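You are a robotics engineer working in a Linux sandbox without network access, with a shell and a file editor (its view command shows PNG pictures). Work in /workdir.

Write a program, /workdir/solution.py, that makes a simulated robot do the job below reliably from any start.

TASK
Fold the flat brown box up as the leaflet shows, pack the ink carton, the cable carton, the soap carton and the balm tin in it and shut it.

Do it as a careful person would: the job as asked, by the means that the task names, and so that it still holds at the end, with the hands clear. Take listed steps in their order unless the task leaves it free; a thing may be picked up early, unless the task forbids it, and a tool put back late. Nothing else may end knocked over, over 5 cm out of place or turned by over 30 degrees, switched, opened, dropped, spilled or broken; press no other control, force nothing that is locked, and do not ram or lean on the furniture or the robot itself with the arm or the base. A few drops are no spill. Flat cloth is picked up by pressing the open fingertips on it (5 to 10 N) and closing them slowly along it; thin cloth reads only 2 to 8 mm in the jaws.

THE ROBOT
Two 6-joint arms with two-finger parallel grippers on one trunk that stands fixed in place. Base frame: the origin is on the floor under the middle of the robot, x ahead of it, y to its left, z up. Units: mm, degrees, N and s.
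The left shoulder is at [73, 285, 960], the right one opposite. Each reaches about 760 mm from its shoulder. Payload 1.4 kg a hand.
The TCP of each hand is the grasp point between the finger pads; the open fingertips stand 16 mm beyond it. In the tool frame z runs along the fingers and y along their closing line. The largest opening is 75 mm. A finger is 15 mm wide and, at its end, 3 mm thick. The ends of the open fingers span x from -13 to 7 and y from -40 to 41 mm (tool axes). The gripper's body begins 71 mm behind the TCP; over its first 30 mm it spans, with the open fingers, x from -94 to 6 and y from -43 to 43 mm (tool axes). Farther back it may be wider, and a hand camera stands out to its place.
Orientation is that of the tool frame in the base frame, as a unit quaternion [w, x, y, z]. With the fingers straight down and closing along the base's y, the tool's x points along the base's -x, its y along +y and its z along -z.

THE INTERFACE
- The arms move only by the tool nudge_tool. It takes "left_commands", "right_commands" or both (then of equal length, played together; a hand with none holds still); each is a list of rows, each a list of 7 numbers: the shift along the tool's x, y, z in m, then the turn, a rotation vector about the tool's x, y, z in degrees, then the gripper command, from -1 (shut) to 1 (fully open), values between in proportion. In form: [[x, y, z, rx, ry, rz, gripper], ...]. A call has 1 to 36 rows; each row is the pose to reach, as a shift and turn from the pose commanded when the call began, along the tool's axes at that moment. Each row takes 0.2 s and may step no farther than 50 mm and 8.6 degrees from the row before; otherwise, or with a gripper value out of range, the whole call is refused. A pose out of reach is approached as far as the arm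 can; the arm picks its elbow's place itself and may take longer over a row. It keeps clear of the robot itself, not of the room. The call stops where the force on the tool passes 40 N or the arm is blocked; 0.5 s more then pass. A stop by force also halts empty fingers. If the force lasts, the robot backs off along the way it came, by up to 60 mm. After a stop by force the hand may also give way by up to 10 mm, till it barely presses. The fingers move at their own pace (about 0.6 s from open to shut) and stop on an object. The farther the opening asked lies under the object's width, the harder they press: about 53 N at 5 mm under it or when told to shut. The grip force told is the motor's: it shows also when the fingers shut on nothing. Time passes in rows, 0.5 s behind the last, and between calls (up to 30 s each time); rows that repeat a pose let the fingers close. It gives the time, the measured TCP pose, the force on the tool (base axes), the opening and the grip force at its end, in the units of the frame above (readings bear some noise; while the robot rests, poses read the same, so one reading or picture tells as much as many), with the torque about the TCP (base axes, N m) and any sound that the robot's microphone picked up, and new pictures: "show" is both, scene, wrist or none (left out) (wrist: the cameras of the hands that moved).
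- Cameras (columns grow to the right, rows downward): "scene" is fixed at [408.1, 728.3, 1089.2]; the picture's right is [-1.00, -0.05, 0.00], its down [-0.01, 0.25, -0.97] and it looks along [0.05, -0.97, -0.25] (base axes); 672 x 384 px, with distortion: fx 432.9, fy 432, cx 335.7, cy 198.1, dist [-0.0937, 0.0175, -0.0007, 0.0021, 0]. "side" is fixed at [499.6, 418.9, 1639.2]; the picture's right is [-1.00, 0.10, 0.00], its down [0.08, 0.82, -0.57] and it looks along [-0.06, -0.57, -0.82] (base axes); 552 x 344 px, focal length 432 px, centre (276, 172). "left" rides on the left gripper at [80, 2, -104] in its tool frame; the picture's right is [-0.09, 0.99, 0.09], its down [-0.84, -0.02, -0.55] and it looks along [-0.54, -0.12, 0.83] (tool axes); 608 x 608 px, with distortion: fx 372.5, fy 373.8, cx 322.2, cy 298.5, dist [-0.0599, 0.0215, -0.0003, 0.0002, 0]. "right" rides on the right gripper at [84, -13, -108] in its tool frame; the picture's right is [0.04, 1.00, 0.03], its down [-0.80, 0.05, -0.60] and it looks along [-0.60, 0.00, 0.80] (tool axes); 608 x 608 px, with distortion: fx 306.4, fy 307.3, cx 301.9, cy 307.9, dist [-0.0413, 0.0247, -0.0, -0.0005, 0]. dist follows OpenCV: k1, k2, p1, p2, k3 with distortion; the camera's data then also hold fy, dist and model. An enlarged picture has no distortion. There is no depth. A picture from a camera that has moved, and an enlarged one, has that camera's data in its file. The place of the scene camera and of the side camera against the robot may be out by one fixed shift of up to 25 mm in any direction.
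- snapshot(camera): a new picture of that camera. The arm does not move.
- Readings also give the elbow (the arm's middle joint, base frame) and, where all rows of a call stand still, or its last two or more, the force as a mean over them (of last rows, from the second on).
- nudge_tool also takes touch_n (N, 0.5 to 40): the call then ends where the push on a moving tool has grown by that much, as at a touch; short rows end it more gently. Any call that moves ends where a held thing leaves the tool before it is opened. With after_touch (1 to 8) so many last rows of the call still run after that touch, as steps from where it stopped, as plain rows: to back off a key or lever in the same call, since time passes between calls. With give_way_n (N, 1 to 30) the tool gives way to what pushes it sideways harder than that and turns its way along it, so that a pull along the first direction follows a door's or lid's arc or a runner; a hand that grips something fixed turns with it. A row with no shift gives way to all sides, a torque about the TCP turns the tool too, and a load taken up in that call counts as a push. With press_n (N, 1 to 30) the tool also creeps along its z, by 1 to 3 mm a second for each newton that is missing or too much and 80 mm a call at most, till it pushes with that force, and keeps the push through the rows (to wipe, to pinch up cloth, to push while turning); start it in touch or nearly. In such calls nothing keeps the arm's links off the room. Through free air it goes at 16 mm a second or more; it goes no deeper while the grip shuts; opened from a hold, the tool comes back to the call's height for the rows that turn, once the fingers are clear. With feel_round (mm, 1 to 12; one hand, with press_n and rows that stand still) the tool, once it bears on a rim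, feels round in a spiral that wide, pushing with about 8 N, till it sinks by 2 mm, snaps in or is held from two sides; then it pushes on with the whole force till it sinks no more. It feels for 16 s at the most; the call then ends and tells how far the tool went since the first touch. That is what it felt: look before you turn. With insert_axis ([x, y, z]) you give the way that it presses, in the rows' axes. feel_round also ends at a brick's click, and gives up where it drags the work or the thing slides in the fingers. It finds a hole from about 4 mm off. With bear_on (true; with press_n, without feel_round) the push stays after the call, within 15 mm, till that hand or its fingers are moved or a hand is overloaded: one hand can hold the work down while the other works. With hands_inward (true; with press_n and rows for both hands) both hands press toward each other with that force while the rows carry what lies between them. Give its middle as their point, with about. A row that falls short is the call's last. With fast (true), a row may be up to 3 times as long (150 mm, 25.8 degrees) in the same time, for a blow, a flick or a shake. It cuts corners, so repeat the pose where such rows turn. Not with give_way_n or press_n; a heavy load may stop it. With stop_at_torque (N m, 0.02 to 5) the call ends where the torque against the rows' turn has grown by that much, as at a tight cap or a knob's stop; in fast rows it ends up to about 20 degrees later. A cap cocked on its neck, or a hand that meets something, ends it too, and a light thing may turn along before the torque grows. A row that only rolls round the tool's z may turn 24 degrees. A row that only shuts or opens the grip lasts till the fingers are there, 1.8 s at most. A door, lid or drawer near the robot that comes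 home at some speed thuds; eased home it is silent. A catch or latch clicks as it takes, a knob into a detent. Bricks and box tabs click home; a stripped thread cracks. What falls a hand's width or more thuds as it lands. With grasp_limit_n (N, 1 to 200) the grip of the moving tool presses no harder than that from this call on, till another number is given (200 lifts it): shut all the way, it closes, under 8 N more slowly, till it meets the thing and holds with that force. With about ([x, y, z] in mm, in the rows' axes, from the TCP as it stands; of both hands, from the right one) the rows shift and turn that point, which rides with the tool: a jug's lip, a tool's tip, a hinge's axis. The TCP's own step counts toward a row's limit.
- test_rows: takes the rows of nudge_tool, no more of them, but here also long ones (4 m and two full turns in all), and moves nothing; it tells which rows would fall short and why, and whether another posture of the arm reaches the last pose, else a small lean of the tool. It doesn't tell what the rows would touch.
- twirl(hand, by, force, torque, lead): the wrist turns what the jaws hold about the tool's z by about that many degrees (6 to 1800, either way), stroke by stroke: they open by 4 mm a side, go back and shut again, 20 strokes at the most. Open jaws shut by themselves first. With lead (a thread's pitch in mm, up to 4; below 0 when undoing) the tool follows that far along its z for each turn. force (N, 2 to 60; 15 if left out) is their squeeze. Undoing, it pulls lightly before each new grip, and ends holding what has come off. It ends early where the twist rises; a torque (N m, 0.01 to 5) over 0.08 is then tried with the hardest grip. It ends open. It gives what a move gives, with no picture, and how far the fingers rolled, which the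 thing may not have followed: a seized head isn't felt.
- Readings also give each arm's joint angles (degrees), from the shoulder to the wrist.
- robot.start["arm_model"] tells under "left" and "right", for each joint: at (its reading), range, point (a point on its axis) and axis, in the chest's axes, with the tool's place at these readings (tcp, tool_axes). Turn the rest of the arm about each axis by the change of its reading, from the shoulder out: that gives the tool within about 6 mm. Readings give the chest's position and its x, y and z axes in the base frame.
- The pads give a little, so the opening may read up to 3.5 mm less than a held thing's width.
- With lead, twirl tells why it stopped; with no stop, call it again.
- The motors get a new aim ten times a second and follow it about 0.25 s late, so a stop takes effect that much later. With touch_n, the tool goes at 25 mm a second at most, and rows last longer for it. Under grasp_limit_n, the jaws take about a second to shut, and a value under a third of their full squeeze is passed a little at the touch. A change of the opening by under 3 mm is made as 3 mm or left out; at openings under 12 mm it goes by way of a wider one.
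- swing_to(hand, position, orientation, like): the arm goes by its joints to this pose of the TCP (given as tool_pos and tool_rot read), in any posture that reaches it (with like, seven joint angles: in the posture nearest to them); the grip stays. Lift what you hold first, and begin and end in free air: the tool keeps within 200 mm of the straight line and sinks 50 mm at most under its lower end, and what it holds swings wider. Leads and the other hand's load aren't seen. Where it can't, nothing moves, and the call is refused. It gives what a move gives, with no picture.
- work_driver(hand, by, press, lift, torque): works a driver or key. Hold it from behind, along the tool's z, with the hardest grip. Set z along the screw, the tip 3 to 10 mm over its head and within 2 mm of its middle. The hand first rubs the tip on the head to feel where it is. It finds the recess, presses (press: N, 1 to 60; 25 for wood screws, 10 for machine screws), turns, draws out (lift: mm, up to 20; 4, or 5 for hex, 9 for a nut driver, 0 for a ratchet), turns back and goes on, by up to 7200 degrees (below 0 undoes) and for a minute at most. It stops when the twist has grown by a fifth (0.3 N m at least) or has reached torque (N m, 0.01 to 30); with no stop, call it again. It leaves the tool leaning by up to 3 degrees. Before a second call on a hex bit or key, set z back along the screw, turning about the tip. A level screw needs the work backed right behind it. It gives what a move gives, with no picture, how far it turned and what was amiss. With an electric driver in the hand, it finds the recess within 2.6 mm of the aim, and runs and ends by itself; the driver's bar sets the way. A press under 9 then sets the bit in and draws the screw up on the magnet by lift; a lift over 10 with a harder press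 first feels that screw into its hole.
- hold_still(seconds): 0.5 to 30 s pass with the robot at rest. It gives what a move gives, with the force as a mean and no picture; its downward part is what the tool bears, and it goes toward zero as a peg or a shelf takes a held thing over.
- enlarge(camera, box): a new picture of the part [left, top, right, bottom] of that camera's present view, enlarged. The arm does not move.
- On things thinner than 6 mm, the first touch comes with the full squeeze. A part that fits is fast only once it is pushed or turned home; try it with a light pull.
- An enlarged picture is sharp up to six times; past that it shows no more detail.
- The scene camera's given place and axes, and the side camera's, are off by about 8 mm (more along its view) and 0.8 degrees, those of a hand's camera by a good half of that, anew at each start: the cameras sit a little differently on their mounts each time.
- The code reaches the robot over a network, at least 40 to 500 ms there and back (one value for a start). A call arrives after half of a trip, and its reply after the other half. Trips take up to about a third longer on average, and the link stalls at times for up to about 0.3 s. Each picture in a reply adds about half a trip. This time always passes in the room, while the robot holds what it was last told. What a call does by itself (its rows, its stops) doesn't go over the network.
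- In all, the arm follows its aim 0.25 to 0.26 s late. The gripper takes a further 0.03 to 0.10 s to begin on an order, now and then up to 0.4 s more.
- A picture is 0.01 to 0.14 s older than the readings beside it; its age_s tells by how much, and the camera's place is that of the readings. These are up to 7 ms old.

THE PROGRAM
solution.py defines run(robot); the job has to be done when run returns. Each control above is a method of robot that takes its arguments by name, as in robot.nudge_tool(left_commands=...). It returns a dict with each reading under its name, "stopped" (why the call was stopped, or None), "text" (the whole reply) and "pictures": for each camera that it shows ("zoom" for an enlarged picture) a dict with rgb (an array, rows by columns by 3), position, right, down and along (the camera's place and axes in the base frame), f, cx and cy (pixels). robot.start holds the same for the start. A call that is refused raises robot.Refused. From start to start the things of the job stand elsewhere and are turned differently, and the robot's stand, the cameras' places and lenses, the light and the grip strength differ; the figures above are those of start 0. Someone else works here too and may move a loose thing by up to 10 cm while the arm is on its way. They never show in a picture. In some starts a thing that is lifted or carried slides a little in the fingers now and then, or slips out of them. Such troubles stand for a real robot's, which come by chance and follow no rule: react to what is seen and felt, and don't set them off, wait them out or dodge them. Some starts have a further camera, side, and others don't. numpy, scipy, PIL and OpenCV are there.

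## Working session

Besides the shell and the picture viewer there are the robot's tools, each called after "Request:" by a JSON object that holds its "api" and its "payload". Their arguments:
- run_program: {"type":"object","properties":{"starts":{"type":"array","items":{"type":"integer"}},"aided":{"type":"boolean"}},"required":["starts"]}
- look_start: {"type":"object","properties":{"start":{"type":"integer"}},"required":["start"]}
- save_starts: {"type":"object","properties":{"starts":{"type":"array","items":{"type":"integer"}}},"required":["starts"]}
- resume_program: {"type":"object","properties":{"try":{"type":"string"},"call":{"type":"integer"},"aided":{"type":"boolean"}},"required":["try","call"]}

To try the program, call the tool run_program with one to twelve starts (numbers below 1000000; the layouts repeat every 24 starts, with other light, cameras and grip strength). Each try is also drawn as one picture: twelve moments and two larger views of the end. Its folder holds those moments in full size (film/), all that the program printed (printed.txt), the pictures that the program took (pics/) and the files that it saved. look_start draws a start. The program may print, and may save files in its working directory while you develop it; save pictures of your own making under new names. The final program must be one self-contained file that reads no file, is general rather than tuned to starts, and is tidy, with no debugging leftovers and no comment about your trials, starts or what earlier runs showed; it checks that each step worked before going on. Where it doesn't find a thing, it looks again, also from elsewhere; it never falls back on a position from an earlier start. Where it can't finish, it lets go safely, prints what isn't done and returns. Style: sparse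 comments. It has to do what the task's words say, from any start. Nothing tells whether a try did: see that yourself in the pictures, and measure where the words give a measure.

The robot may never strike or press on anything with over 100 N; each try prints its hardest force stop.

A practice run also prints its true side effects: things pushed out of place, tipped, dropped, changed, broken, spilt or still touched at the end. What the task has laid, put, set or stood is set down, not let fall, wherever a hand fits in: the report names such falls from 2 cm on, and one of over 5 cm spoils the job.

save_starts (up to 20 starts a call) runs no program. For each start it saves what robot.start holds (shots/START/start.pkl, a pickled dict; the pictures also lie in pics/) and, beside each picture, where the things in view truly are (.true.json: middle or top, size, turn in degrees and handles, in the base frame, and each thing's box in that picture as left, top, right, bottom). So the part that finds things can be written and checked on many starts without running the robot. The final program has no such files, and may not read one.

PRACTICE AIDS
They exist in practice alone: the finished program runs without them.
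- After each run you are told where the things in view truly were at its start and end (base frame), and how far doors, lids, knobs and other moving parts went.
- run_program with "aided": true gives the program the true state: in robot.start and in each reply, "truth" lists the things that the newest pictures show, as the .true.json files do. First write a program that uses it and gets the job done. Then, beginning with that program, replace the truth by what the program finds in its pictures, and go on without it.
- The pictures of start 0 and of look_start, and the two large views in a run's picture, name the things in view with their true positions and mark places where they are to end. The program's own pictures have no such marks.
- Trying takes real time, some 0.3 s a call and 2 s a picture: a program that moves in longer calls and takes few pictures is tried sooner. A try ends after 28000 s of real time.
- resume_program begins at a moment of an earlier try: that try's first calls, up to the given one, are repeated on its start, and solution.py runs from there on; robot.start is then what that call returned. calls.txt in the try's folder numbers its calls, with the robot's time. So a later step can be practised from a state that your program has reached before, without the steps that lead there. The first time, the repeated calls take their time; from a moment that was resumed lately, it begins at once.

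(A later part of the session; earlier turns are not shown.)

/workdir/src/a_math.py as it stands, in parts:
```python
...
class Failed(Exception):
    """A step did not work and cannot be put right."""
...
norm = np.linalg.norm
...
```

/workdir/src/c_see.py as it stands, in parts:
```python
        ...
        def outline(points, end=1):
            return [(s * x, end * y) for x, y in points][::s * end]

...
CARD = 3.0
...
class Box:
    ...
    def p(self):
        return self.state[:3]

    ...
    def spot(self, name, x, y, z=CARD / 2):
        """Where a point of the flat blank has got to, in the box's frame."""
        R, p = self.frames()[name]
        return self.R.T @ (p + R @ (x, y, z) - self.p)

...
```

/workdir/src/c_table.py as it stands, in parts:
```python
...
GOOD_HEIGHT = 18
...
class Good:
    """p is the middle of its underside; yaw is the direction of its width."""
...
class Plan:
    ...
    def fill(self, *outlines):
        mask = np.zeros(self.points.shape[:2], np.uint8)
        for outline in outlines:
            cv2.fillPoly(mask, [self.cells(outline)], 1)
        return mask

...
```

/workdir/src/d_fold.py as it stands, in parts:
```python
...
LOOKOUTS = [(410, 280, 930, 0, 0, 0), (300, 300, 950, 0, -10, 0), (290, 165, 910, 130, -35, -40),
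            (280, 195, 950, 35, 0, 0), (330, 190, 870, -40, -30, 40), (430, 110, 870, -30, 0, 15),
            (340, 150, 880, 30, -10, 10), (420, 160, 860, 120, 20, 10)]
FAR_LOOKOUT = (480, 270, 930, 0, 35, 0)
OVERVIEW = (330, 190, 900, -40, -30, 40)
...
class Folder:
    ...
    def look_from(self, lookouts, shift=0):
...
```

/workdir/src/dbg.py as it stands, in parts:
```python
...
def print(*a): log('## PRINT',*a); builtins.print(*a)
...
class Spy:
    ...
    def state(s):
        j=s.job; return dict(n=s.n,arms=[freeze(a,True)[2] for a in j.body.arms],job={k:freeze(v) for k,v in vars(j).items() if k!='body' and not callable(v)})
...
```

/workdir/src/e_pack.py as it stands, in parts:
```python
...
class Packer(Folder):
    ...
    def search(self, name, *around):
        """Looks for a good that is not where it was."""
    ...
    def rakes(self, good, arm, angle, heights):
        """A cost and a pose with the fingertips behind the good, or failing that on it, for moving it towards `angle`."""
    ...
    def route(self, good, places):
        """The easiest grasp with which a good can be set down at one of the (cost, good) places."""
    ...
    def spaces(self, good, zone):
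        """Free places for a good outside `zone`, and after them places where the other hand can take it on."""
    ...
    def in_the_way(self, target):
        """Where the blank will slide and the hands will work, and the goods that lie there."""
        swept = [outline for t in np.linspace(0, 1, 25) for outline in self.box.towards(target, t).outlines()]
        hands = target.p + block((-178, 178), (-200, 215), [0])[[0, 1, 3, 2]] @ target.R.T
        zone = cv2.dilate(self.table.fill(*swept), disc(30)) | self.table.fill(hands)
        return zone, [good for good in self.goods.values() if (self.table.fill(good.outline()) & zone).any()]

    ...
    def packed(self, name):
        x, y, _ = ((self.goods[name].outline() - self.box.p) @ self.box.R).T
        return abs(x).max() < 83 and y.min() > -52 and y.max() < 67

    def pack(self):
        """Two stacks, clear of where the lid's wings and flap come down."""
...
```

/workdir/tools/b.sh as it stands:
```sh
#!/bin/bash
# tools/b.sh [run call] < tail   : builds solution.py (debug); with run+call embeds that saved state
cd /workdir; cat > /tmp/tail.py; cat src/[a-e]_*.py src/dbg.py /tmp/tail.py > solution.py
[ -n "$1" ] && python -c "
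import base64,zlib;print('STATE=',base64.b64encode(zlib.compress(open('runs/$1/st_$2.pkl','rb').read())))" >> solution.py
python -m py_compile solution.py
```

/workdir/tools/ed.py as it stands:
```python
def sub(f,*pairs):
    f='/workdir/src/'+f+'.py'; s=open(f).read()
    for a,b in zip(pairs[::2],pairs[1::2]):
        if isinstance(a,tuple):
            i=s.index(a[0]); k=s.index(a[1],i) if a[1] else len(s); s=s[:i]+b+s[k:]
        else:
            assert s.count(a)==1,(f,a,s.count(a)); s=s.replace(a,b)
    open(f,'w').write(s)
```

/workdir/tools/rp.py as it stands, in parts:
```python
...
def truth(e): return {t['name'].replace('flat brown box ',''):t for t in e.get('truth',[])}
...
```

```bash
cd /workdir && python - <<'E'
import sys; sys.path.insert(0,'tools')
from ed import sub
sub('c_table','''    def turned(self, other):''','''    def depth(self, p):
        return cv2.pointPolygonTest(np.float32(self.outline()[:, :2]), tuple(p[:2]), True)

    def turned(self, other):''')
sub('e_pack',('    def search(self','    def rakes('),'''    def search(self, name, *around):
        """Looks for a good that is not where it was. If it overlaps another, it has fallen on that or leans on it."""
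        views = []
        for lookouts in (LOOKOUTS[:2], [FAR_LOOKOUT, LOOKOUTS[3]], [LOOKOUTS[2], LOOKOUTS[5], OVERVIEW]):
            views += self.look_from(lookouts, 30 * Z * (self.box["back"] > 20 and len(views) > 4))
            if good := self.spot(name, views, self.box.p[2], around, 200):
                break
        else:
            raise Failed(f"the {name} was not found")
        for other in sorted(self.goods.values(), key=lambda other: other.p[2]):
            if other.name != name and other.depth(good.p) > 6 - good.width / 2:
                good = self.spot(name, views, other.p[2] + GOOD_HEIGHT, [good.p], 100) or good
                good.p[2] = other.p[2] + (GOOD_HEIGHT if other.depth(good.p) > -4 else GOOD_HEIGHT / 3)
        good.checked = True

''','''        return zone, [good for good in self.goods.values() if (self.table.fill(good.outline()) & zone).any()]
''','''        return zone, [good for good in self.goods.values()
                      if (self.table.fill(good.outline()) & zone).any() or good.p[2] > self.box.p[2] + 4]
''','and the goods that lie there.','and the goods that lie there or on another.',
'key=lambda good: good.p[1] - good.p[0])','key=lambda good: good.p @ (-1, 1, 30))',
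('    def packed(self','    def pack(self'),'''    def packed(self, place):
        good = self.goods[place.name]
        x, y, _ = ((good.outline() - self.box.p) @ self.box.R).T
        neat = norm(good.p - place.p) < 25 and abs(good.turned(place)) < 20
        return abs(x).max() < 83 and y.min() > -52 and y.max() < 67 and (neat or not self.route(good, [(0, place)]))

''','''                p = self.box.p + self.box.R @ (x * side, 5, CARD + level * GOOD_HEIGHT)
''','''                p = self.box.p + self.box.R @ (x * side, 5, CARD + level * GOOD_HEIGHT)
                place = Good(name, p, self.box.state[5], self.goods[name].scale)
''','[(0, Good(name, p, self.box.state[5], self.goods[name].scale))]','[(0, place)]','if self.packed(name):','if self.packed(place):')
E
grep -h '^## good' runs/066*/out.txt | awk '{print $3,$7,$NF}' | awk -F'[ ,]' '$6>-80&&$6<80&&$7<80&&$7>-80{print $1,"err",$2,$3,$4,$5,"in",$6,$7}' | sort | awk '{printf "%s | ",$0; if(NR%4==0)print ""}'; cat src/c_see.py | sed -n 1,140p
```

```text
balm err 2 1 2 0 in 40 6 | balm err 3 1 1 0 in 40 6 | balm err 3 3 2 0 in 40 3 | balm err 4 -1 2 0 in -39 7 | 
balm err 4 -2 -1 0 in 35 7 | balm err 4 2 1 0 in -35 7 | balm err 4 3 2 0 in -36 5 | balm err 5 3 0 0 in -35 10 | 
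balm err 5 4 0 0 in -36 3 | balm err 6 2 0 0 in -37 1 | balm err 7 4 0 0 in -34 5 | cable err 2 -1 0 0 in -40 7 | 
cable err 2 -3 0 0 in -40 9 | cable err 2 1 0 0 in 40 10 | cable err 2 2 0 0 in 39 7 | cable err 2 2 0 0 in 41 9 | 
cable err 3 -1 0 0 in -39 19 | cable err 3 -2 0 0 in -40 19 | cable err 3 -2 0 0 in -41 11 | cable err 3 3 0 0 in 39 11 | 
cable err 4 -1 0 0 in -38 6 | cable err 4 -2 0 0 in -40 11 | cable err 5 -2 0 0 in -41 7 | ink err 20 2 0 -3 in 39 3 | 
ink err 3 -1 0 0 in -40 2 | ink err 3 -3 0 1 in 35 11 | ink err 4 -1 0 2 in -39 5 | ink err 4 -2 0 -1 in -40 5 | 
ink err 4 -3 0 1 in 36 6 | ink err 5 -2 0 2 in 36 4 | ink err 5 -3 0 2 in 35 4 | ink err 6 -1 0 3 in -42 7 | 
ink err 6 -3 0 1 in 35 6 | ink err 8 -1 0 -1 in 36 10 | ink err 8 -3 0 0 in 34 4 | soap err 12 1 2 -4 in 43 -1 | 
soap err 2 0 0 1 in 39 8 | soap err 2 2 0 0 in 40 4 | soap err 2 2 0 1 in 39 7 | soap err 2 3 1 1 in -38 6 | 
soap err 3 -1 1 3 in -40 1 | soap err 3 0 0 0 in -39 9 | soap err 3 1 -1 0 in 40 5 | soap err 3 1 1 1 in 38 5 | 
soap err 4 -1 0 2 in -41 0 | soap err 5 1 -1 1 in 40 5 | soap err 5 3 -1 -1 in 40 6 | # ---------------------------------------------------------------- the box
# Its frame: origin under the middle of the base, x along the front wall to the right, y towards the lid.

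def mirrored(*half):
    return [*half, *[(-x, y) for x, y in half[::-1]]]


def make_panels():
    """Name: parent, a point on the crease, the way in which the panel leaves it, outline."""
    panels = {
        "base": (None, (0, 0), Y, mirrored((96.5, -66.5), (96.5, 66.7))),
        "front": ("base", (0, -66.5), -Y, mirrored((97.3, -116.5), (97.3, -72), (96, -66.5))),
        "top": ("front", (0, -116.5), -Y, mirrored((93.2, -123.3), (93.5, -116.5))),
        "inner": ("top", (0, -123.3), -Y, mirrored((36.5, -170.9), (39, -174), (68.5, -174), (71, -170.9),
                                                   (90.7, -170.9), (93.2, -123.3))),
        "back": ("base", (0, 66.7), Y, mirrored((96.4, 66.7), (96.4, 116.8))),
        "lid": ("back", (0, 116.8), Y, mirrored((93, 116.8), (93, 240))),
        "flap": ("lid", (0, 240), Y, mirrored((88, 240), (76.2, 281.5))),
    }
    for s in (-1, 1):
        def outline(points, end=1):
            return [(s * x, end * y) for x, y in points][::s * end]

        panels["side", s] = ("base", (96.5 * s, 0), s * X,
                             outline([(96.5, -63.3), (146.5, -63.3), (146.5, 63.3), (96.5, 63.3)]))
        panels["wing", s] = ("lid", (92 * s, 0), s * X, outline(
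            [(92, 123.3), (104, 128), (117, 140), (128, 157), (134.5, 170), (134.5, 218), (92, 234.6)]))
        for end in (-1, 1):
            panels["ear", s, end] = (("side", s), (0, 63.3 * end), end * Y, outline(
                [(99.6, 63.3), (144.5, 63.3), (144.5, 102.4), (134.5, 122.4), (99.6, 122.4)], end))
    return panels


def dotted(outline, step=3):
    """Points along an outline, and the outward direction at each."""
    points, outward = [], []
    for p, q in zip(outline, outline[1:] + outline[:1]):
        p, q = vec(*p, 0), vec(*q, 0)
        count = int(norm(q - p) / step) + 1
        points += [p + (q - p) * (k + 0.5) / count for k in range(count)]
        outward += [np.cross(unit(q - p), Z)] * count
    return np.array(points), np.array(outward)


CARD = 3.0
CENTRE = vec(0, 45, 0)
PANELS = make_panels()
NAMES = list(PANELS)
SLOTS = [[(x, -57), (x + 36.5, -57), (x + 36.5, -61.7), (x, -61.7)] for x in (35, -71.5)]
LOOPS = [dotted(outline) for outline in [PANELS["base"][3], *SLOTS, *[PANELS[name][3] for name in NAMES[1:]]]]
EDGE, OUTWARD = (np.vstack(part) for part in zip(*LOOPS))
LOOP = np.repeat(range(len(LOOPS)), [len(points) for points, _ in LOOPS])
OWNER = np.maximum(LOOP - len(SLOTS), 0)


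class Box:
    """State: x, y, z, two tilts, yaw, and the angle of each crease."""

    def __init__(self, state):
        self.state = np.r_[state, np.zeros(5 + len(NAMES) - len(state))]

    def __getitem__(self, name):
        return self.state[5 + NAMES.index(name)]

    def __setitem__(self, name, angle):
        self.state[5 + NAMES.index(name)] = angle

    @property
    def p(self):
        return self.state[:3]

    @property
    def R(self):
        return turn((*self.state[3:5], 0)) @ turn(Z * self.state[5])

    def at(self, p, R, gap=0.0, push=(0, 0, 0), point=(0, 0, 0)):
        """The pose that brings `point` (tool axes, from between the fingertips) to p in the box's frame."""
        return Pose(self.p + self.R @ (vec(*p) - R @ point), self.R @ R, gap, self.R @ push)

    def on_lid(self, p, R, gap=0.0, push=(0, 0, 0), point=(0, 0, 0)):
        """As `at`, but from the lid's crease, in axes that are the box's while the lid is upright."""
        tip = turn(X * (self["back"] + self["lid"] - 90))
        return self.at(self.spot("lid", 0, 116.8) + tip @ p, tip @ R, gap, tip @ push, point)

    def towards(self, other, t):
        """Part of the way to another place, turning about the blank's centre of weight."""
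        box = Box(self.state)
        box.state[5] += t * wrap(other.state[5] - self.state[5])
        box.state[:3] = (1 - t) * (self.p + self.R @ CENTRE) + t * (other.p + other.R @ CENTRE) - box.R @ CENTRE
        return box

    def folded(self, **angles):
        box = Box(self.state)
        for name, angle in angles.items():
            box[name] = angle
        return box

    def tipped(self, angle):
        """Tipped forward over the foot of the front wall."""
        box = Box(self.state)
        box.state[3:5] = angle * self.R[:2, 0]
        box.state[:3] += (self.R - box.R) @ (0, -68, 0)
        return box

    def frames(self):
        frames = {"base": (self.R, self.p)}
        for name, angle in zip(NAMES[1:], self.state[6:]):
            parent, crease, way, _ = PANELS[name]
            (R, p), crease = frames[parent], vec(*crease, CARD / 2)
            folded = R @ turn((way[1] * angle, -way[0] * angle, 0))
            frames[name] = folded, p + (R - folded) @ crease
        return frames

    def spot(self, name, x, y, z=CARD / 2):
        """Where a point of the flat blank has got to, in the box's frame."""
        R, p = self.frames()[name]
        return self.R.T @ (p + R @ (x, y, z) - self.p)

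    def outlines(self):
        return [np.pad(PANELS[name][3], ((0, 0), (0, 1))) @ R.T + p for name, (R, p) in self.frames().items()]

    def place(self, points, owners):
        R, p = map(np.array, zip(*self.frames().values()))
        return np.einsum("nij,nj->ni", R[owners], points) + p[owners]


# ---------------------------------------------------------------- cameras

def arm_parts(arm):
    frames = links(arm.side, arm.q + arm.offsets)
    joints = [p + arm.base for p, _ in frames[1:5]] + [frames[4][0] + arm.base - 55 * frames[3][1][:, 0]]
    cube = block(*[(-36, 36)] * 3)
    return hand_parts(arm.now) + [np.vstack([a + cube, b + cube]) for a, b in zip(joints, joints[1:])]


class View:
    """A picture from a hand's camera."""

    def __init__(self, picture, arm, other):
        self.arm, self.q, self.raw = arm, arm.q + arm.slack, picture["rgb"]
```

```bash
cd /workdir && python - <<'E'
import sys; sys.path.insert(0,'tools')
from ed import sub
sub('e_pack','[LOOKOUTS[2], LOOKOUTS[5], OVERVIEW]','[LOOKOUTS[2], LOOKOUTS[1], OVERVIEW]','self.look_from(lookouts, 30 * Z * (self.box["back"] > 20 and len(views) > 4))','self.look_from(lookouts)')
E
cat > /tmp/lv.py <<'E'
import sys; sys.path.insert(0,'/workdir/tools')
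from rp import *
for run,a,b,name in [('066_start32',48,56,'balm tin'),('066_start32',66,75,'balm tin'),('066_start32',340,346,'soap carton')]:
    V=[];T={}
    for e,j,v in views(run,lambda e:a<=e['n']<=b): V.append(v); T.update(truth(e))
    j.look_from=lambda *a:V; j.search(name,j.goods[name].p); g=j.goods[name]
    print(g.p,T[name]['centre'],j.box.p[2],[x.name for x in j.in_the_way(j.place)[1]],bool(j.route(g,j.spaces(g,j.in_the_way(j.place)[0]))))
E
python /tmp/lv.py; tools/b.sh < tools/full.txt
```

```text
[416.4 174.7 738.1] [421.0, 181.0, 754.0] 738.1164617695443 ['balm tin'] True
[406.9 220.9 756.1] [412.0, 224.0, 763.0] 738.1164617695443 ['balm tin'] True
[338.7 -43.9 759.2] [346.0, -46.0, 776.0] 738.247368472202 ['ink carton', 'cable carton', 'soap carton'] True
```

Request:
{"api": "run_program", "payload": {"starts": [32,30,37,38,41,48,50,51,53,58], "aided": true}}

```text
start 32: the program ran to its end; ended at 884 s after 376 calls; force stops 0; side effects: none; picture: runs/067_start32/film.png
truly, at the start (base frame, mm): flat brown box middle [296.0, -70.0, 738.0], turned -101.0 degrees; ink carton middle [489.0, -312.0, 745.0], turned -154.0 degrees; flat brown box inside top [297.0, -71.0, 739.0], turned -101.0 degrees; cable carton middle [318.0, 167.0, 745.0], turned -77.0 degrees; soap carton middle [297.0, -298.0, 745.0], turned -115.0 degrees; balm tin middle [441.0, 138.0, 746.0], turned 108.0 degrees; flat brown box left front ear middle [228.0, 67.0, 738.0], turned to -0.0 degrees (shut 90.0, open 0.0); flat brown box left side middle [319.0, 49.0, 738.0], turned to -0.0 degrees (shut 90.0, open 0.0); flat brown box front wall middle [205.0, -53.0, 738.0], turned to -0.1 degrees (shut 90.0, open 0.0); flat brown box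 right side middle [272.0, -190.0, 738.0], turned to -0.0 degrees (shut 90.0, open 0.0); flat brown box wall top middle [178.0, -47.0, 738.0], turned to 0.0 degrees (shut 90.0, open 0.0); flat brown box left back ear middle [408.0, 31.0, 738.0], turned to -0.0 degrees (shut 90.0, open 0.0); flat brown box inner wall middle [150.0, -42.0, 738.0], turned to 0.0 degrees (shut 90.0, open 0.0); flat brown box right back ear middle [362.0, -207.0, 738.0], turned to -0.0 degrees (shut 90.0, open 0.0); flat brown box right front ear middle [182.0, -172.0, 738.0], turned to -0.0 degrees (shut 90.0, open 0.0); flat brown box back wall middle [386.0, -88.0, 738.0], turned to -0.1 degrees (shut 90.0, open 0.0)
truly, at the end (base frame, mm): flat brown box middle [373.0, 1.0, 738.0], turned -87.0 degrees; ink carton middle [380.0, -39.0, 748.0], turned -86.0 degrees; flat brown box inside top [375.0, 1.0, 739.0], turned -87.0 degrees; cable carton middle [382.0, 42.0, 748.0], turned -86.0 degrees; soap carton middle [386.0, -38.0, 765.0], turned -87.0 degrees; balm tin middle [383.0, 41.0, 766.0], turned 132.0 degrees; flat brown box right side middle [379.0, -95.0, 763.0], turned to 89.5 degrees (shut 90.0, open 0.0); flat brown box left side middle [368.0, 98.0, 763.0], turned to 89.5 degrees (shut 90.0, open 0.0); flat brown box right lid wing middle [383.0, -90.0, 767.0], turned to 91.1 degrees (shut 90.0, open 0.0); flat brown box left lid wing middle [373.0, 91.0, 767.0], turned to 98.5 degrees (shut 90.0, open 0.0); flat brown box right front ear middle [314.0, -70.0, 763.0], turned to 89.6 degrees (shut 90.0, open 0.0); flat brown box left front ear middle [306.0, 65.0, 763.0], turned to 89.6 degrees (shut 90.0, open 0.0); flat brown box left back ear middle [433.0, 73.0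, 763.0], turned to 89.5 degrees (shut 90.0, open 0.0); flat brown box right back ear middle [441.0, -64.0, 763.0], turned to 89.5 degrees (shut 90.0, open 0.0); flat brown box wall top middle [310.0, -2.0, 788.0], turned to 90.2 degrees (shut 90.0, open 0.0); hub cover middle [579.0, 275.0, 748.0], turned 51.0 degrees
truly, parts that move: flat brown box left front ear turns from 90 (shut) to 0 (open) degrees: -0 at the start, -69 to 150.2 on the way, 89.6 at the end; flat brown box left side turns from 90 (shut) to 0 (open) degrees: -0 at the start, -0 to 158.1 on the way, 89.5 at the end; flat brown box front wall turns from 90 (shut) to 0 (open) degrees: -0.1 at the start, -0.1 to 90.5 on the way, 89.4 at the end; flat brown box right side turns from 90 (shut) to 0 (open) degrees: -0 at the start, -0 to 158.7 on the way, 89.5 at the end; flat brown box wall top turns from 90 (shut) to 0 (open) degrees: 0 at the start, 0 to 98.3 on the way, 90.2 at the end; flat brown box left back ear turns from 90 (shut) to 0 (open) degrees: -0 at the start, -68.9 to 149.5 on the way, 89.5 at the end; flat brown box inner wall turns from 90 (shut) to 0 (open) degrees: 0 at the start, 0 to 100.8 on the way, 89 at the end; flat brown box right back ear turns from 90 (shut) to 0 (open) degrees: -0 at the start, -71.1 to 151.5 on the way, 89.5 at the end

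start 30: the program ran to its end; ended at 1039 s after 391 calls; force stops 0; side effects: none; picture: runs/067_start30/film.png
truly, at the start (base frame, mm): flat brown box middle [452.0, 73.0, 733.0], turned -99.0 degrees; ink carton middle [366.0, 351.0, 740.0], turned -75.0 degrees; flat brown box inside top [454.0, 73.0, 734.0], turned -99.0 degrees; cable carton middle [500.0, 330.0, 740.0], turned -91.0 degrees; soap carton middle [640.0, -132.0, 740.0], turned -160.0 degrees; balm tin middle [346.0, -127.0, 740.0], turned -175.0 degrees; flat brown box left front ear middle [380.0, 208.0, 733.0], turned to -0.0 degrees (shut 90.0, open 0.0); flat brown box inner wall middle [306.0, 97.0, 733.0], turned to -0.0 degrees (shut 90.0, open 0.0); flat brown box wall top middle [334.0, 92.0, 733.0], turned to -0.0 degrees (shut 90.0, open 0.0); flat brown box front wall middle [362.0, 88.0, 733.0], turned to -0.0 degrees (shut 90.0, open 0.0); flat brown box left side middle [472.0, 193.0, 733.0], turned to 0.0 degrees (shut 90.0, open 0.0); flat brown box right front ear middle [342.0, -32.0, 733.0], turned to -0.0 degrees (shut 90.0, open 0.0); flat brown box right side middle [433.0, -47.0, 733.0], turned to 0.0 degrees (shut 90.0, open 0.0); flat brown box left back ear middle [562.0, 179.0, 733.0], turned to 0.0 degrees (shut 90.0, open 0.0); hub cover middle [512.0, 441.0, 744.0], turned 106.0 degrees; flat brown box back wall middle [543.0, 58.0, 733.0], turned to -0.0 degrees (shut 90.0, open 0.0)
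truly, at the end (base frame, mm): flat brown box middle [376.0, 20.0, 733.0], turned -88.0 degrees; ink carton middle [380.0, 63.0, 743.0], turned -89.0 degrees; flat brown box inside top [378.0, 20.0, 734.0], turned -88.0 degrees; cable carton middle [385.0, -14.0, 743.0], turned -88.0 degrees; soap carton middle [381.0, 61.0, 762.0], turned -89.0 degrees; balm tin middle [388.0, -20.0, 761.0], turned 135.0 degrees; flat brown box left side middle [373.0, 117.0, 758.0], turned to 89.3 degrees (shut 90.0, open 0.0); flat brown box left lid wing middle [377.0, 109.0, 763.0], turned to 99.9 degrees (shut 90.0, open 0.0); flat brown box left front ear middle [311.0, 86.0, 758.0], turned to 89.6 degrees (shut 90.0, open 0.0); hub cover middle [512.0, 441.0, 744.0], turned 106.0 degrees; flat brown box right side middle [379.0, -77.0, 758.0], turned to 89.4 degrees (shut 90.0, open 0.0); flat brown box right lid wing middle [382.0, -72.0, 763.0], turned to 90.7 degrees (shut 90.0, open 0.0); flat brown box right front ear middle [314.0, -49.0, 758.0], turned to 89.6 degrees (shut 90.0, open 0.0); flat brown box left back ear middle [437.0, 91.0, 758.0], turned to 89.5 degrees (shut 90.0, open 0.0); flat brown box wall top middle [312.0, 18.0, 783.0], turned to 88.8 degrees (shut 90.0, open 0.0); flat brown box lid flap middle [320.0, 19.0, 760.0], turned to 87.3 degrees (shut 90.0, open 0.0)
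truly, parts that move: flat brown box left front ear turns from 90 (shut) to 0 (open) degrees: -0 at the start, -71.3 to 145.3 on the way, 89.6 at the end; flat brown box inner wall turns from 90 (shut) to 0 (open) degrees: -0 at the start, -0 to 112.2 on the way, 90.4 at the end; flat brown box wall top turns from 90 (shut) to 0 (open) degrees: -0 at the start, -0 to 98.1 on the way, 88.8 at the end; flat brown box front wall turns from 90 (shut) to 0 (open) degrees: -0 at the start, -0 to 90.5 on the way, 89.4 at the end; flat brown box left side turns from 90 (shut) to 0 (open) degrees: 0 at the start, 0 to 158.8 on the way, 89.3 at the end; flat brown box right front ear turns from 90 (shut) to 0 (open) degrees: -0 at the start, -70.5 to 148.8 on the way, 89.6 at the end; flat brown box right side turns from 90 (shut) to 0 (open) degrees: 0 at the start, 0 to 158.5 on the way, 89.4 at the end; flat brown box left back ear turns from 90 (shut) to 0 (open) degrees: 0 at the start, -71.3 to 140.2 on the way, 89.5 at the end

start 37: the program ran to its end; ended at 992 s after 424 calls; force stops 0; side effects: none; picture: runs/067_start37/film.png
truly, at the start (base frame, mm): flat brown box middle [456.0, -62.0, 745.0], turned -116.0 degrees; ink carton middle [322.0, 160.0, 752.0], turned 77.0 degrees; flat brown box inside top [458.0, -62.0, 746.0], turned -116.0 degrees; cable carton middle [583.0, 139.0, 752.0], turned -25.0 degrees; soap carton middle [495.0, -277.0, 753.0], turned -93.0 degrees; balm tin middle [405.0, -294.0, 752.0], turned -54.0 degrees; flat brown box inner wall middle [323.0, 4.0, 745.0], turned to -0.0 degrees (shut 90.0, open 0.0); flat brown box left front ear middle [427.0, 88.0, 745.0], turned to -0.0 degrees (shut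 90.0, open 0.0); flat brown box wall top middle [348.0, -9.0, 745.0], turned to -0.0 degrees (shut 90.0, open 0.0); flat brown box front wall middle [374.0, -21.0, 745.0], turned to -0.0 degrees (shut 90.0, open 0.0); flat brown box left side middle [510.0, 48.0, 745.0], turned to 0.0 degrees (shut 90.0, open 0.0); flat brown box right front ear middle [319.0, -130.0, 745.0], turned to -0.0 degrees (shut 90.0, open 0.0); hub cover middle [552.0, 266.0, 756.0], turned 132.0 degrees; flat brown box right side middle [402.0, -171.0, 745.0], turned to 0.0 degrees (shut 90.0, open 0.0); flat brown box left back ear middle [591.0, 7.0, 745.0], turned to 0.0 degrees (shut 90.0, open 0.0); flat brown box back wall middle [538.0, -102.0, 745.0], turned to -0.0 degrees (shut 90.0, open 0.0)
truly, at the end (base frame, mm): flat brown box middle [377.0, 0.0, 745.0], turned -86.0 degrees; ink carton middle [386.0, -36.0, 755.0], turned 93.0 degrees; cable carton middle [378.0, 40.0, 755.0], turned -86.0 degrees; soap carton middle [394.0, -40.0, 774.0], turned -86.0 degrees; balm tin middle [387.0, 35.0, 772.0], turned -52.0 degrees; flat brown box left side middle [371.0, 97.0, 770.0], turned to 89.2 degrees (shut 90.0, open 0.0); flat brown box right side middle [384.0, -96.0, 770.0], turned to 89.2 degrees (shut 90.0, open 0.0); flat brown box left lid wing middle [374.0, 91.0, 776.0], turned to 93.9 degrees (shut 90.0, open 0.0); flat brown box right lid wing middle [387.0, -91.0, 776.0], turned to 90.7 degrees (shut 90.0, open 0.0); flat brown box right front ear middle [319.0, -72.0, 770.0], turned to 89.6 degrees (shut 90.0, open 0.0); flat brown box left front ear middle [309.0, 63.0, 770.0], turned to 89.6 degrees (shut 90.0, open 0.0); hub cover middle [552.0, 266.0, 756.0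], turned 132.0 degrees; flat brown box left back ear middle [436.0, 73.0, 770.0], turned to 89.5 degrees (shut 90.0, open 0.0); flat brown box wall top middle [314.0, -4.0, 795.0], turned to 87.8 degrees (shut 90.0, open 0.0); flat brown box front wall middle [311.0, -4.0, 770.0], turned to 89.4 degrees (shut 90.0, open 0.0); flat brown box lid flap middle [321.0, -4.0, 774.0], turned to 88.9 degrees (shut 90.0, open 0.0)
truly, parts that move: flat brown box inner wall turns from 90 (shut) to 0 (open) degrees: -0 at the start, -0 to 110.4 on the way, 91.3 at the end; flat brown box left front ear turns from 90 (shut) to 0 (open) degrees: -0 at the start, -64.3 to 152.8 on the way, 89.6 at the end; flat brown box wall top turns from 90 (shut) to 0 (open) degrees: -0 at the start, -0 to 98.2 on the way, 87.8 at the end; flat brown box front wall turns from 90 (shut) to 0 (open) degrees: -0 at the start, -0 to 90.5 on the way, 89.4 at the end; flat brown box left side turns from 90 (shut) to 0 (open) degrees: 0 at the start, 0 to 156.8 on the way, 89.2 at the end; flat brown box right front ear turns from 90 (shut) to 0 (open) degrees: -0 at the start, -69 to 146.5 on the way, 89.6 at the end; flat brown box right side turns from 90 (shut) to 0 (open) degrees: 0 at the start, 0 to 158.1 on the way, 89.2 at the end; flat brown box left back ear turns from 90 (shut) to 0 (open) degrees: 0 at the start, -64.3 to 148.4 on the way, 89.5 at the end

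start 38: the program ran to its end; ended at 1048 s after 395 calls; force stops 0; side effects: none; picture: runs/067_start38/film.png
truly, at the start (base frame, mm): flat brown box middle [374.0, 135.0, 735.0], turned -90.0 degrees; ink carton middle [638.0, 364.0, 742.0], turned -4.0 degrees; flat brown box inside top [376.0, 135.0, 737.0], turned -90.0 degrees; cable carton middle [405.0, 354.0, 742.0], turned 104.0 degrees; soap carton middle [527.0, -69.0, 744.0], turned -110.0 degrees; balm tin middle [405.0, -89.0, 743.0], turned -1.0 degrees; flat brown box left front ear middle [282.0, 256.0, 735.0], turned to -0.0 degrees (shut 90.0, open 0.0); flat brown box left side middle [375.0, 256.0, 735.0], turned to 0.0 degrees (shut 90.0, open 0.0); flat brown box front wall middle [283.0, 135.0, 735.0], turned to -0.0 degrees (shut 90.0, open 0.0); flat brown box wall top middle [254.0, 135.0, 735.0], turned to -0.0 degrees (shut 90.0, open 0.0); flat brown box inner wall middle [226.0, 135.0, 735.0], turned to -0.0 degrees (shut 90.0, open 0.0); flat brown box left back ear middle [466.0, 256.0, 735.0], turned to 0.0 degrees (shut 90.0, open 0.0); flat brown box back wall middle [466.0, 135.0, 735.0], turned to -0.0 degrees (shut 90.0, open 0.0); flat brown box right front ear middle [282.0, 13.0, 735.0], turned to -0.0 degrees (shut 90.0, open 0.0); flat brown box right side middle [374.0, 13.0, 735.0], turned to 0.0 degrees (shut 90.0, open 0.0); flat brown box left lid wing middle [556.0, 245.0, 735.0], turned to 0.0 degrees (shut 90.0, open 0.0)
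truly, at the end (base frame, mm): flat brown box middle [382.0, 23.0, 735.0], turned -86.0 degrees; ink carton middle [388.0, 59.0, 745.0], turned -85.0 degrees; flat brown box inside top [384.0, 23.0, 737.0], turned -86.0 degrees; cable carton middle [394.0, -10.0, 745.0], turned 94.0 degrees; soap carton middle [389.0, 63.0, 763.0], turned -86.0 degrees; balm tin middle [396.0, -11.0, 762.0], turned 52.0 degrees; flat brown box left side middle [375.0, 119.0, 761.0], turned to 89.4 degrees (shut 90.0, open 0.0); flat brown box left lid wing middle [379.0, 112.0, 766.0], turned to 99.0 degrees (shut 90.0, open 0.0); flat brown box left front ear middle [314.0, 86.0, 761.0], turned to 89.6 degrees (shut 90.0, open 0.0); hub cover middle [503.0, 448.0, 746.0], turned 146.0 degrees; flat brown box right side middle [389.0, -74.0, 761.0], turned to 89.4 degrees (shut 90.0, open 0.0); flat brown box right lid wing middle [392.0, -68.0, 766.0], turned to 90.8 degrees (shut 90.0, open 0.0); flat brown box left back ear middle [440.0, 96.0, 761.0], turned to 89.5 degrees (shut 90.0, open 0.0); flat brown box right front ear middle [323.0, -49.0, 761.0], turned to 89.6 degrees (shut 90.0, open 0.0); flat brown box wall top middle [319.0, 18.0, 786.0], turned to 89.7 degrees (shut 90.0, open 0.0); flat brown box lid middle [388.0, 23.0, 784.0], turned to 92.6 degrees (shut 90.0, open 0.0)
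truly, parts that move: flat brown box left front ear turns from 90 (shut) to 0 (open) degrees: -0 at the start, -69.6 to 147.6 on the way, 89.6 at the end; flat brown box left side turns from 90 (shut) to 0 (open) degrees: 0 at the start, 0 to 158.3 on the way, 89.4 at the end; flat brown box front wall turns from 90 (shut) to 0 (open) degrees: -0 at the start, -0 to 90.5 on the way, 89.4 at the end; flat brown box wall top turns from 90 (shut) to 0 (open) degrees: -0 at the start, -0 to 97.9 on the way, 89.7 at the end; flat brown box inner wall turns from 90 (shut) to 0 (open) degrees: -0 at the start, -0 to 106.4 on the way, 89.5 at the end; flat brown box left back ear turns from 90 (shut) to 0 (open) degrees: 0 at the start, -69.6 to 148 on the way, 89.5 at the end; flat brown box back wall turns from 90 (shut) to 0 (open) degrees: -0 at the start, -0.8 to 90.5 on the way, 88.5 at the end; flat brown box right front ear turns from 90 (shut) to 0 (open) degrees: -0 at the start, -69.2 to 148.7 on the way, 89.6 at the end

start 41: the program ran to its end; ended at 1056 s after 409 calls; force stops 0; side effects: none; picture: runs/067_start41/film.png
truly, at the start (base frame, mm): flat brown box middle [435.0, 22.0, 750.0], turned -70.0 degrees; ink carton middle [602.0, -121.0, 758.0], turned 66.0 degrees; flat brown box inside top [436.0, 23.0, 752.0], turned -70.0 degrees; cable carton middle [353.0, 266.0, 758.0], turned 174.0 degrees; soap carton middle [376.0, -192.0, 758.0], turned -109.0 degrees; balm tin middle [445.0, 296.0, 758.0], turned -83.0 degrees; flat brown box inner wall middle [296.0, -28.0, 750.0], turned to -0.0 degrees (shut 90.0, open 0.0); flat brown box wall top middle [322.0, -19.0, 750.0], turned to -0.0 degrees (shut 90.0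, open 0.0); flat brown box front wall middle [349.0, -9.0, 750.0], turned to -0.0 degrees (shut 90.0, open 0.0); flat brown box right front ear middle [389.0, -123.0, 750.0], turned to -0.0 degrees (shut 90.0, open 0.0); flat brown box left side middle [393.0, 137.0, 750.0], turned to 0.0 degrees (shut 90.0, open 0.0); flat brown box left front ear middle [307.0, 105.0, 750.0], turned to -0.0 degrees (shut 90.0, open 0.0); flat brown box right side middle [476.0, -92.0, 750.0], turned to 0.0 degrees (shut 90.0, open 0.0); flat brown box left back ear middle [479.0, 168.0, 750.0], turned to 0.0 degrees (shut 90.0, open 0.0); flat brown box back wall middle [521.0, 54.0, 750.0], turned to -0.0 degrees (shut 90.0, open 0.0); flat brown box right back ear middle [562.0, -61.0, 750.0], turned to 0.0 degrees (shut 90.0, open 0.0)
truly, at the end (base frame, mm): flat brown box middle [364.0, 17.0, 750.0], turned -89.0 degrees; ink carton middle [370.0, -23.0, 761.0], turned 90.0 degrees; flat brown box inside top [365.0, 17.0, 752.0], turned -89.0 degrees; cable carton middle [369.0, 56.0, 761.0], turned -90.0 degrees; soap carton middle [374.0, -22.0, 779.0], turned -90.0 degrees; balm tin middle [373.0, 55.0, 780.0], turned -81.0 degrees; flat brown box left side middle [363.0, 113.0, 776.0], turned to 89.8 degrees (shut 90.0, open 0.0); flat brown box left lid wing middle [367.0, 106.0, 782.0], turned to 97.9 degrees (shut 90.0, open 0.0); flat brown box left front ear middle [300.0, 83.0, 776.0], turned to 89.6 degrees (shut 90.0, open 0.0); flat brown box right side middle [365.0, -80.0, 776.0], turned to 89.5 degrees (shut 90.0, open 0.0); flat brown box right lid wing middle [369.0, -75.0, 782.0], turned to 90.9 degrees (shut 90.0, open 0.0); flat brown box right front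 ear middle [301.0, -51.0, 776.0], turned to 89.6 degrees (shut 90.0, open 0.0); flat brown box left back ear middle [427.0, 86.0, 775.0], turned to 89.4 degrees (shut 90.0, open 0.0); flat brown box wall top middle [300.0, 16.0, 801.0], turned to 88.9 degrees (shut 90.0, open 0.0); flat brown box lid flap middle [309.0, 16.0, 780.0], turned to 87.3 degrees (shut 90.0, open 0.0); flat brown box front wall middle [297.0, 16.0, 776.0], turned to 89.4 degrees (shut 90.0, open 0.0)
truly, parts that move: flat brown box inner wall turns from 90 (shut) to 0 (open) degrees: -0 at the start, -0 to 110.3 on the way, 90.3 at the end; flat brown box wall top turns from 90 (shut) to 0 (open) degrees: -0 at the start, -0 to 98.1 on the way, 88.9 at the end; flat brown box front wall turns from 90 (shut) to 0 (open) degrees: -0 at the start, -0 to 90.5 on the way, 89.4 at the end; flat brown box right front ear turns from 90 (shut) to 0 (open) degrees: -0 at the start, -69.3 to 148.3 on the way, 89.6 at the end; flat brown box left side turns from 90 (shut) to 0 (open) degrees: 0 at the start, 0 to 158.8 on the way, 89.8 at the end; flat brown box left front ear turns from 90 (shut) to 0 (open) degrees: -0 at the start, -71.2 to 145.9 on the way, 89.6 at the end; flat brown box right side turns from 90 (shut) to 0 (open) degrees: 0 at the start, 0 to 158.1 on the way, 89.5 at the end; flat brown box left back ear turns from 90 (shut) to 0 (open) degrees: 0 at the start, -71.2 to 151.4 on the way, 89.4 at the end

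start 48: the program ran to its end; ended at 1035 s after 459 calls; force stops 0; side effects: none; picture: runs/067_start48/film.png
truly, at the start (base frame, mm): flat brown box middle [513.0, -147.0, 742.0], turned 78.0 degrees; ink carton middle [355.0, 115.0, 749.0], turned 169.0 degrees; flat brown box inside top [511.0, -147.0, 744.0], turned 78.0 degrees; cable carton middle [472.0, 96.0, 749.0], turned 160.0 degrees; soap carton middle [449.0, -369.0, 750.0], turned 72.0 degrees; balm tin middle [535.0, -343.0, 750.0], turned -176.0 degrees; flat brown box left lid wing middle [312.0, -216.0, 742.0], turned to 0.0 degrees (shut 90.0, open 0.0); flat brown box left back ear middle [397.0, -246.0, 742.0], turned to -0.0 degrees (shut 90.0, open 0.0); flat brown box left side middle [486.0, -266.0, 742.0], turned to -0.0 degrees (shut 90.0, open 0.0); flat brown box lid middle [339.0, -109.0, 742.0], turned to 0.1 degrees (shut 90.0, open 0.0); flat brown box back wall middle [423.0, -128.0, 742.0], turned to -0.1 degrees (shut 90.0, open 0.0); flat brown box lid flap middle [259.0, -91.0, 742.0], turned to -0.0 degrees (shut 90.0, open 0.0); flat brown box left front ear middle [577.0, -286.0, 742.0], turned to -0.0 degrees (shut 90.0, open 0.0); flat brown box right lid wing middle [360.0, 0.0, 742.0], turned to 0.0 degrees (shut 90.0, open 0.0); flat brown box right back ear middle [450.0, -9.0, 742.0], turned to -0.0 degrees (shut 90.0, open 0.0); flat brown box front wall middle [602.0, -167.0, 742.0], turned to -0.1 degrees (shut 90.0, open 0.0)
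truly, at the end (base frame, mm): flat brown box middle [369.0, -3.0, 742.0], turned -88.0 degrees; ink carton middle [376.0, -37.0, 752.0], turned -88.0 degrees; flat brown box inside top [370.0, -2.0, 744.0], turned -88.0 degrees; cable carton middle [373.0, 37.0, 752.0], turned -88.0 degrees; soap carton middle [379.0, -41.0, 770.0], turned 92.0 degrees; balm tin middle [380.0, 34.0, 769.0], turned -160.0 degrees; flat brown box right side middle [371.0, -99.0, 767.0], turned to 89.3 degrees (shut 90.0, open 0.0); flat brown box right lid wing middle [375.0, -94.0, 772.0], turned to 91.2 degrees (shut 90.0, open 0.0); flat brown box right front ear middle [307.0, -72.0, 768.0], turned to 89.6 degrees (shut 90.0, open 0.0); flat brown box left side middle [366.0, 94.0, 767.0], turned to 89.3 degrees (shut 90.0, open 0.0); flat brown box left lid wing middle [369.0, 87.0, 773.0], turned to 98.7 degrees (shut 90.0, open 0.0); flat brown box left front ear middle [303.0, 63.0, 768.0], turned to 89.6 degrees (shut 90.0, open 0.0); flat brown box right back ear middle [434.0, -69.0, 768.0], turned to 89.5 degrees (shut 90.0, open 0.0); flat brown box wall top middle [305.0, -4.0, 792.0], turned to 88.0 degrees (shut 90.0, open 0.0); flat brown box left back ear middle [430.0, 68.0, 768.0], turned to 89.5 degrees (shut 90.0, open 0.0); flat brown box front wall middle [302.0, -4.0, 767.0], turned to 89.4 degrees (shut 90.0, open 0.0)
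truly, parts that move: flat brown box left lid wing turns from 90 (shut) to 0 (open) degrees: 0 at the start, 0 to 164.8 on the way, 98.7 at the end; flat brown box left back ear turns from 90 (shut) to 0 (open) degrees: -0 at the start, -71.2 to 149.1 on the way, 89.5 at the end; flat brown box left side turns from 90 (shut) to 0 (open) degrees: -0 at the start, -0 to 158.8 on the way, 89.3 at the end; flat brown box lid turns from 90 (shut) to 0 (open) degrees: 0.1 at the start, -0.1 to 92 on the way, 92 at the end; flat brown box back wall turns from 90 (shut) to 0 (open) degrees: -0.1 at the start, -0.9 to 90.5 on the way, 89 at the end; flat brown box lid flap turns from 90 (shut) to 0 (open) degrees: -0 at the start, -0 to 109 on the way, 88 at the end; flat brown box left front ear turns from 90 (shut) to 0 (open) degrees: -0 at the start, -71.2 to 151.3 on the way, 89.6 at the end; flat brown box right lid wing turns from 90 (shut) to 0 (open) degrees: 0 at the start, 0 to 172 on the way, 91.2 at the end

start 50: the program ran to its end; ended at 893 s after 355 calls; force stops 0; side effects: none; picture: runs/067_start50/film.png
truly, at the start (base frame, mm): flat brown box middle [474.0, -48.0, 746.0], turned -90.0 degrees; ink carton middle [371.0, -267.0, 753.0], turned 23.0 degrees; flat brown box inside top [476.0, -48.0, 747.0], turned -90.0 degrees; cable carton middle [565.0, 179.0, 753.0], turned 54.0 degrees; soap carton middle [465.0, 219.0, 753.0], turned -168.0 degrees; balm tin middle [464.0, -268.0, 753.0], turned -96.0 degrees; flat brown box inner wall middle [326.0, -47.0, 746.0], turned to -0.0 degrees (shut 90.0, open 0.0); flat brown box wall top middle [354.0, -47.0, 746.0], turned to -0.0 degrees (shut 90.0, open 0.0);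 flat brown box right front ear middle [381.0, -169.0, 746.0], turned to -0.0 degrees (shut 90.0, open 0.0); flat brown box front wall middle [382.0, -47.0, 746.0], turned to -0.0 degrees (shut 90.0, open 0.0); flat brown box left front ear middle [382.0, 74.0, 746.0], turned to -0.0 degrees (shut 90.0, open 0.0); flat brown box right side middle [473.0, -169.0, 746.0], turned to 0.0 degrees (shut 90.0, open 0.0); flat brown box left side middle [475.0, 74.0, 746.0], turned to 0.0 degrees (shut 90.0, open 0.0); flat brown box right back ear middle [565.0, -170.0, 746.0], turned to 0.0 degrees (shut 90.0, open 0.0); flat brown box back wall middle [566.0, -48.0, 746.0], turned to -0.0 degrees (shut 90.0, open 0.0); wheel tyre middle [617.0, 609.0, 756.0], turned -55.0 degrees
truly, at the end (base frame, mm): flat brown box middle [381.0, 0.0, 746.0], turned -89.0 degrees; ink carton middle [387.0, -40.0, 756.0], turned 91.0 degrees; flat brown box inside top [383.0, 0.0, 747.0], turned -89.0 degrees; cable carton middle [392.0, 41.0, 756.0], turned 91.0 degrees; soap carton middle [391.0, -33.0, 774.0], turned -89.0 degrees; balm tin middle [392.0, 37.0, 774.0], turned -99.0 degrees; flat brown box right side middle [383.0, -96.0, 771.0], turned to 89.5 degrees (shut 90.0, open 0.0); flat brown box right lid wing middle [387.0, -91.0, 775.0], turned to 91.0 degrees (shut 90.0, open 0.0); flat brown box left side middle [379.0, 97.0, 771.0], turned to 89.7 degrees (shut 90.0, open 0.0); flat brown box right front ear middle [319.0, -68.0, 771.0], turned to 89.6 degrees (shut 90.0, open 0.0); flat brown box left lid wing middle [384.0, 90.0, 775.0], turned to 98.8 degrees (shut 90.0, open 0.0); flat brown box left front ear middle [316.0, 66.0, 771.0], turned to 89.6 degrees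 (shut 90.0, open 0.0); flat brown box right back ear middle [446.0, -67.0, 771.0], turned to 89.4 degrees (shut 90.0, open 0.0); flat brown box left back ear middle [443.0, 70.0, 771.0], turned to 89.5 degrees (shut 90.0, open 0.0); flat brown box wall top middle [317.0, -1.0, 796.0], turned to 88.1 degrees (shut 90.0, open 0.0); flat brown box front wall middle [314.0, -1.0, 771.0], turned to 89.4 degrees (shut 90.0, open 0.0)
truly, parts that move: flat brown box inner wall turns from 90 (shut) to 0 (open) degrees: -0 at the start, -0 to 110.3 on the way, 91.1 at the end; flat brown box wall top turns from 90 (shut) to 0 (open) degrees: -0 at the start, -0 to 98.2 on the way, 88.1 at the end; flat brown box right front ear turns from 90 (shut) to 0 (open) degrees: -0 at the start, -69.1 to 152.6 on the way, 89.6 at the end; flat brown box front wall turns from 90 (shut) to 0 (open) degrees: -0 at the start, -0 to 90.5 on the way, 89.4 at the end; flat brown box left front ear turns from 90 (shut) to 0 (open) degrees: -0 at the start, -69.1 to 142.4 on the way, 89.6 at the end; flat brown box right side turns from 90 (shut) to 0 (open) degrees: 0 at the start, 0 to 158.1 on the way, 89.5 at the end; flat brown box left side turns from 90 (shut) to 0 (open) degrees: 0 at the start, 0 to 158.1 on the way, 89.7 at the end; flat brown box right back ear turns from 90 (shut) to 0 (open) degrees: 0 at the start, -69 to 150.4 on the way, 89.4 at the end

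start 51: the program ran to its end; ended at 940 s after 393 calls; force stops 0; side effects: none; picture: runs/067_start51/film.png
truly, at the start (base frame, mm): flat brown box middle [428.0, 166.0, 740.0], turned -70.0 degrees; ink carton middle [312.0, 352.0, 747.0], turned 75.0 degrees; flat brown box inside top [429.0, 167.0, 741.0], turned -70.0 degrees; cable carton middle [536.0, 362.0, 749.0], turned -78.0 degrees; soap carton middle [400.0, -81.0, 747.0], turned -45.0 degrees; balm tin middle [511.0, -34.0, 747.0], turned -42.0 degrees; flat brown box left front ear middle [300.0, 249.0, 740.0], turned to -0.0 degrees (shut 90.0, open 0.0); flat brown box left side middle [386.0, 281.0, 740.0], turned to -0.0 degrees (shut 90.0, open 0.0); flat brown box front wall middle [342.0, 135.0, 740.0], turned to -0.0 degrees (shut 90.0, open 0.0); flat brown box wall top middle [315.0, 125.0, 740.0], turned to 0.0 degrees (shut 90.0, open 0.0); flat brown box inner wall middle [289.0, 116.0, 740.0], turned to 0.0 degrees (shut 90.0, open 0.0); flat brown box left back ear middle [472.0, 312.0, 740.0], turned to 0.0 degrees (shut 90.0, open 0.0); flat brown box back wall middle [514.0, 197.0, 740.0], turned to -0.0 degrees (shut 90.0, open 0.0); flat brown box right front ear middle [382.0, 20.0, 740.0], turned to -0.0 degrees (shut 90.0, open 0.0); flat brown box right side middle [469.0, 52.0, 740.0], turned to 0.0 degrees (shut 90.0, open 0.0); flat brown box left lid wing middle [561.0, 332.0, 740.0], turned to -0.0 degrees (shut 90.0, open 0.0)
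truly, at the end (base frame, mm): flat brown box middle [360.0, 21.0, 740.0], turned -89.0 degrees; ink carton middle [360.0, -15.0, 750.0], turned 91.0 degrees; flat brown box inside top [362.0, 21.0, 741.0], turned -89.0 degrees; cable carton middle [362.0, 60.0, 750.0], turned -90.0 degrees; soap carton middle [369.0, -15.0, 768.0], turned 90.0 degrees; balm tin middle [371.0, 59.0, 768.0], turned -19.0 degrees; flat brown box left side middle [358.0, 117.0, 765.0], turned to 89.4 degrees (shut 90.0, open 0.0); flat brown box left lid wing middle [362.0, 110.0, 771.0], turned to 98.5 degrees (shut 90.0, open 0.0); flat brown box left front ear middle [295.0, 87.0, 765.0], turned to 89.6 degrees (shut 90.0, open 0.0); flat brown box right side middle [362.0, -76.0, 765.0], turned to 89.3 degrees (shut 90.0, open 0.0); flat brown box right lid wing middle [366.0, -71.0, 771.0], turned to 90.3 degrees (shut 90.0, open 0.0); flat brown box right front ear middle [298.0, -48.0, 765.0], turned to 89.6 degrees (shut 90.0, open 0.0); flat brown box left back ear middle [422.0, 91.0, 765.0], turned to 89.4 degrees (shut 90.0, open 0.0); flat brown box wall top middle [296.0, 19.0, 790.0], turned to 88.3 degrees (shut 90.0, open 0.0); flat brown box lid flap middle [305.0, 20.0, 768.0], turned to 86.6 degrees (shut 90.0, open 0.0); flat brown box front wall middle [293.0, 19.0, 765.0], turned to 89.4 degrees (shut 90.0, open 0.0)
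truly, parts that move: flat brown box left front ear turns from 90 (shut) to 0 (open) degrees: -0 at the start, -73.9 to 149.8 on the way, 89.6 at the end; flat brown box left side turns from 90 (shut) to 0 (open) degrees: -0 at the start, -0 to 159.6 on the way, 89.4 at the end; flat brown box front wall turns from 90 (shut) to 0 (open) degrees: -0 at the start, -0 to 90.5 on the way, 89.4 at the end; flat brown box wall top turns from 90 (shut) to 0 (open) degrees: 0 at the start, 0 to 98.2 on the way, 88.3 at the end; flat brown box inner wall turns from 90 (shut) to 0 (open) degrees: 0 at the start, 0 to 109.7 on the way, 90.8 at the end; flat brown box left back ear turns from 90 (shut) to 0 (open) degrees: 0 at the start, -73.9 to 151.1 on the way, 89.4 at the end; flat brown box back wall turns from 90 (shut) to 0 (open) degrees: -0 at the start, -0.9 to 90.5 on the way, 87.6 at the end; flat brown box right front ear turns from 90 (shut) to 0 (open) degrees: -0 at the start, -70.9 to 150.9 on the way, 89.6 at the end

start 53: the program ran to its end; ended at 946 s after 388 calls; force stops 0; side effects: none; picture: runs/067_start53/film.png
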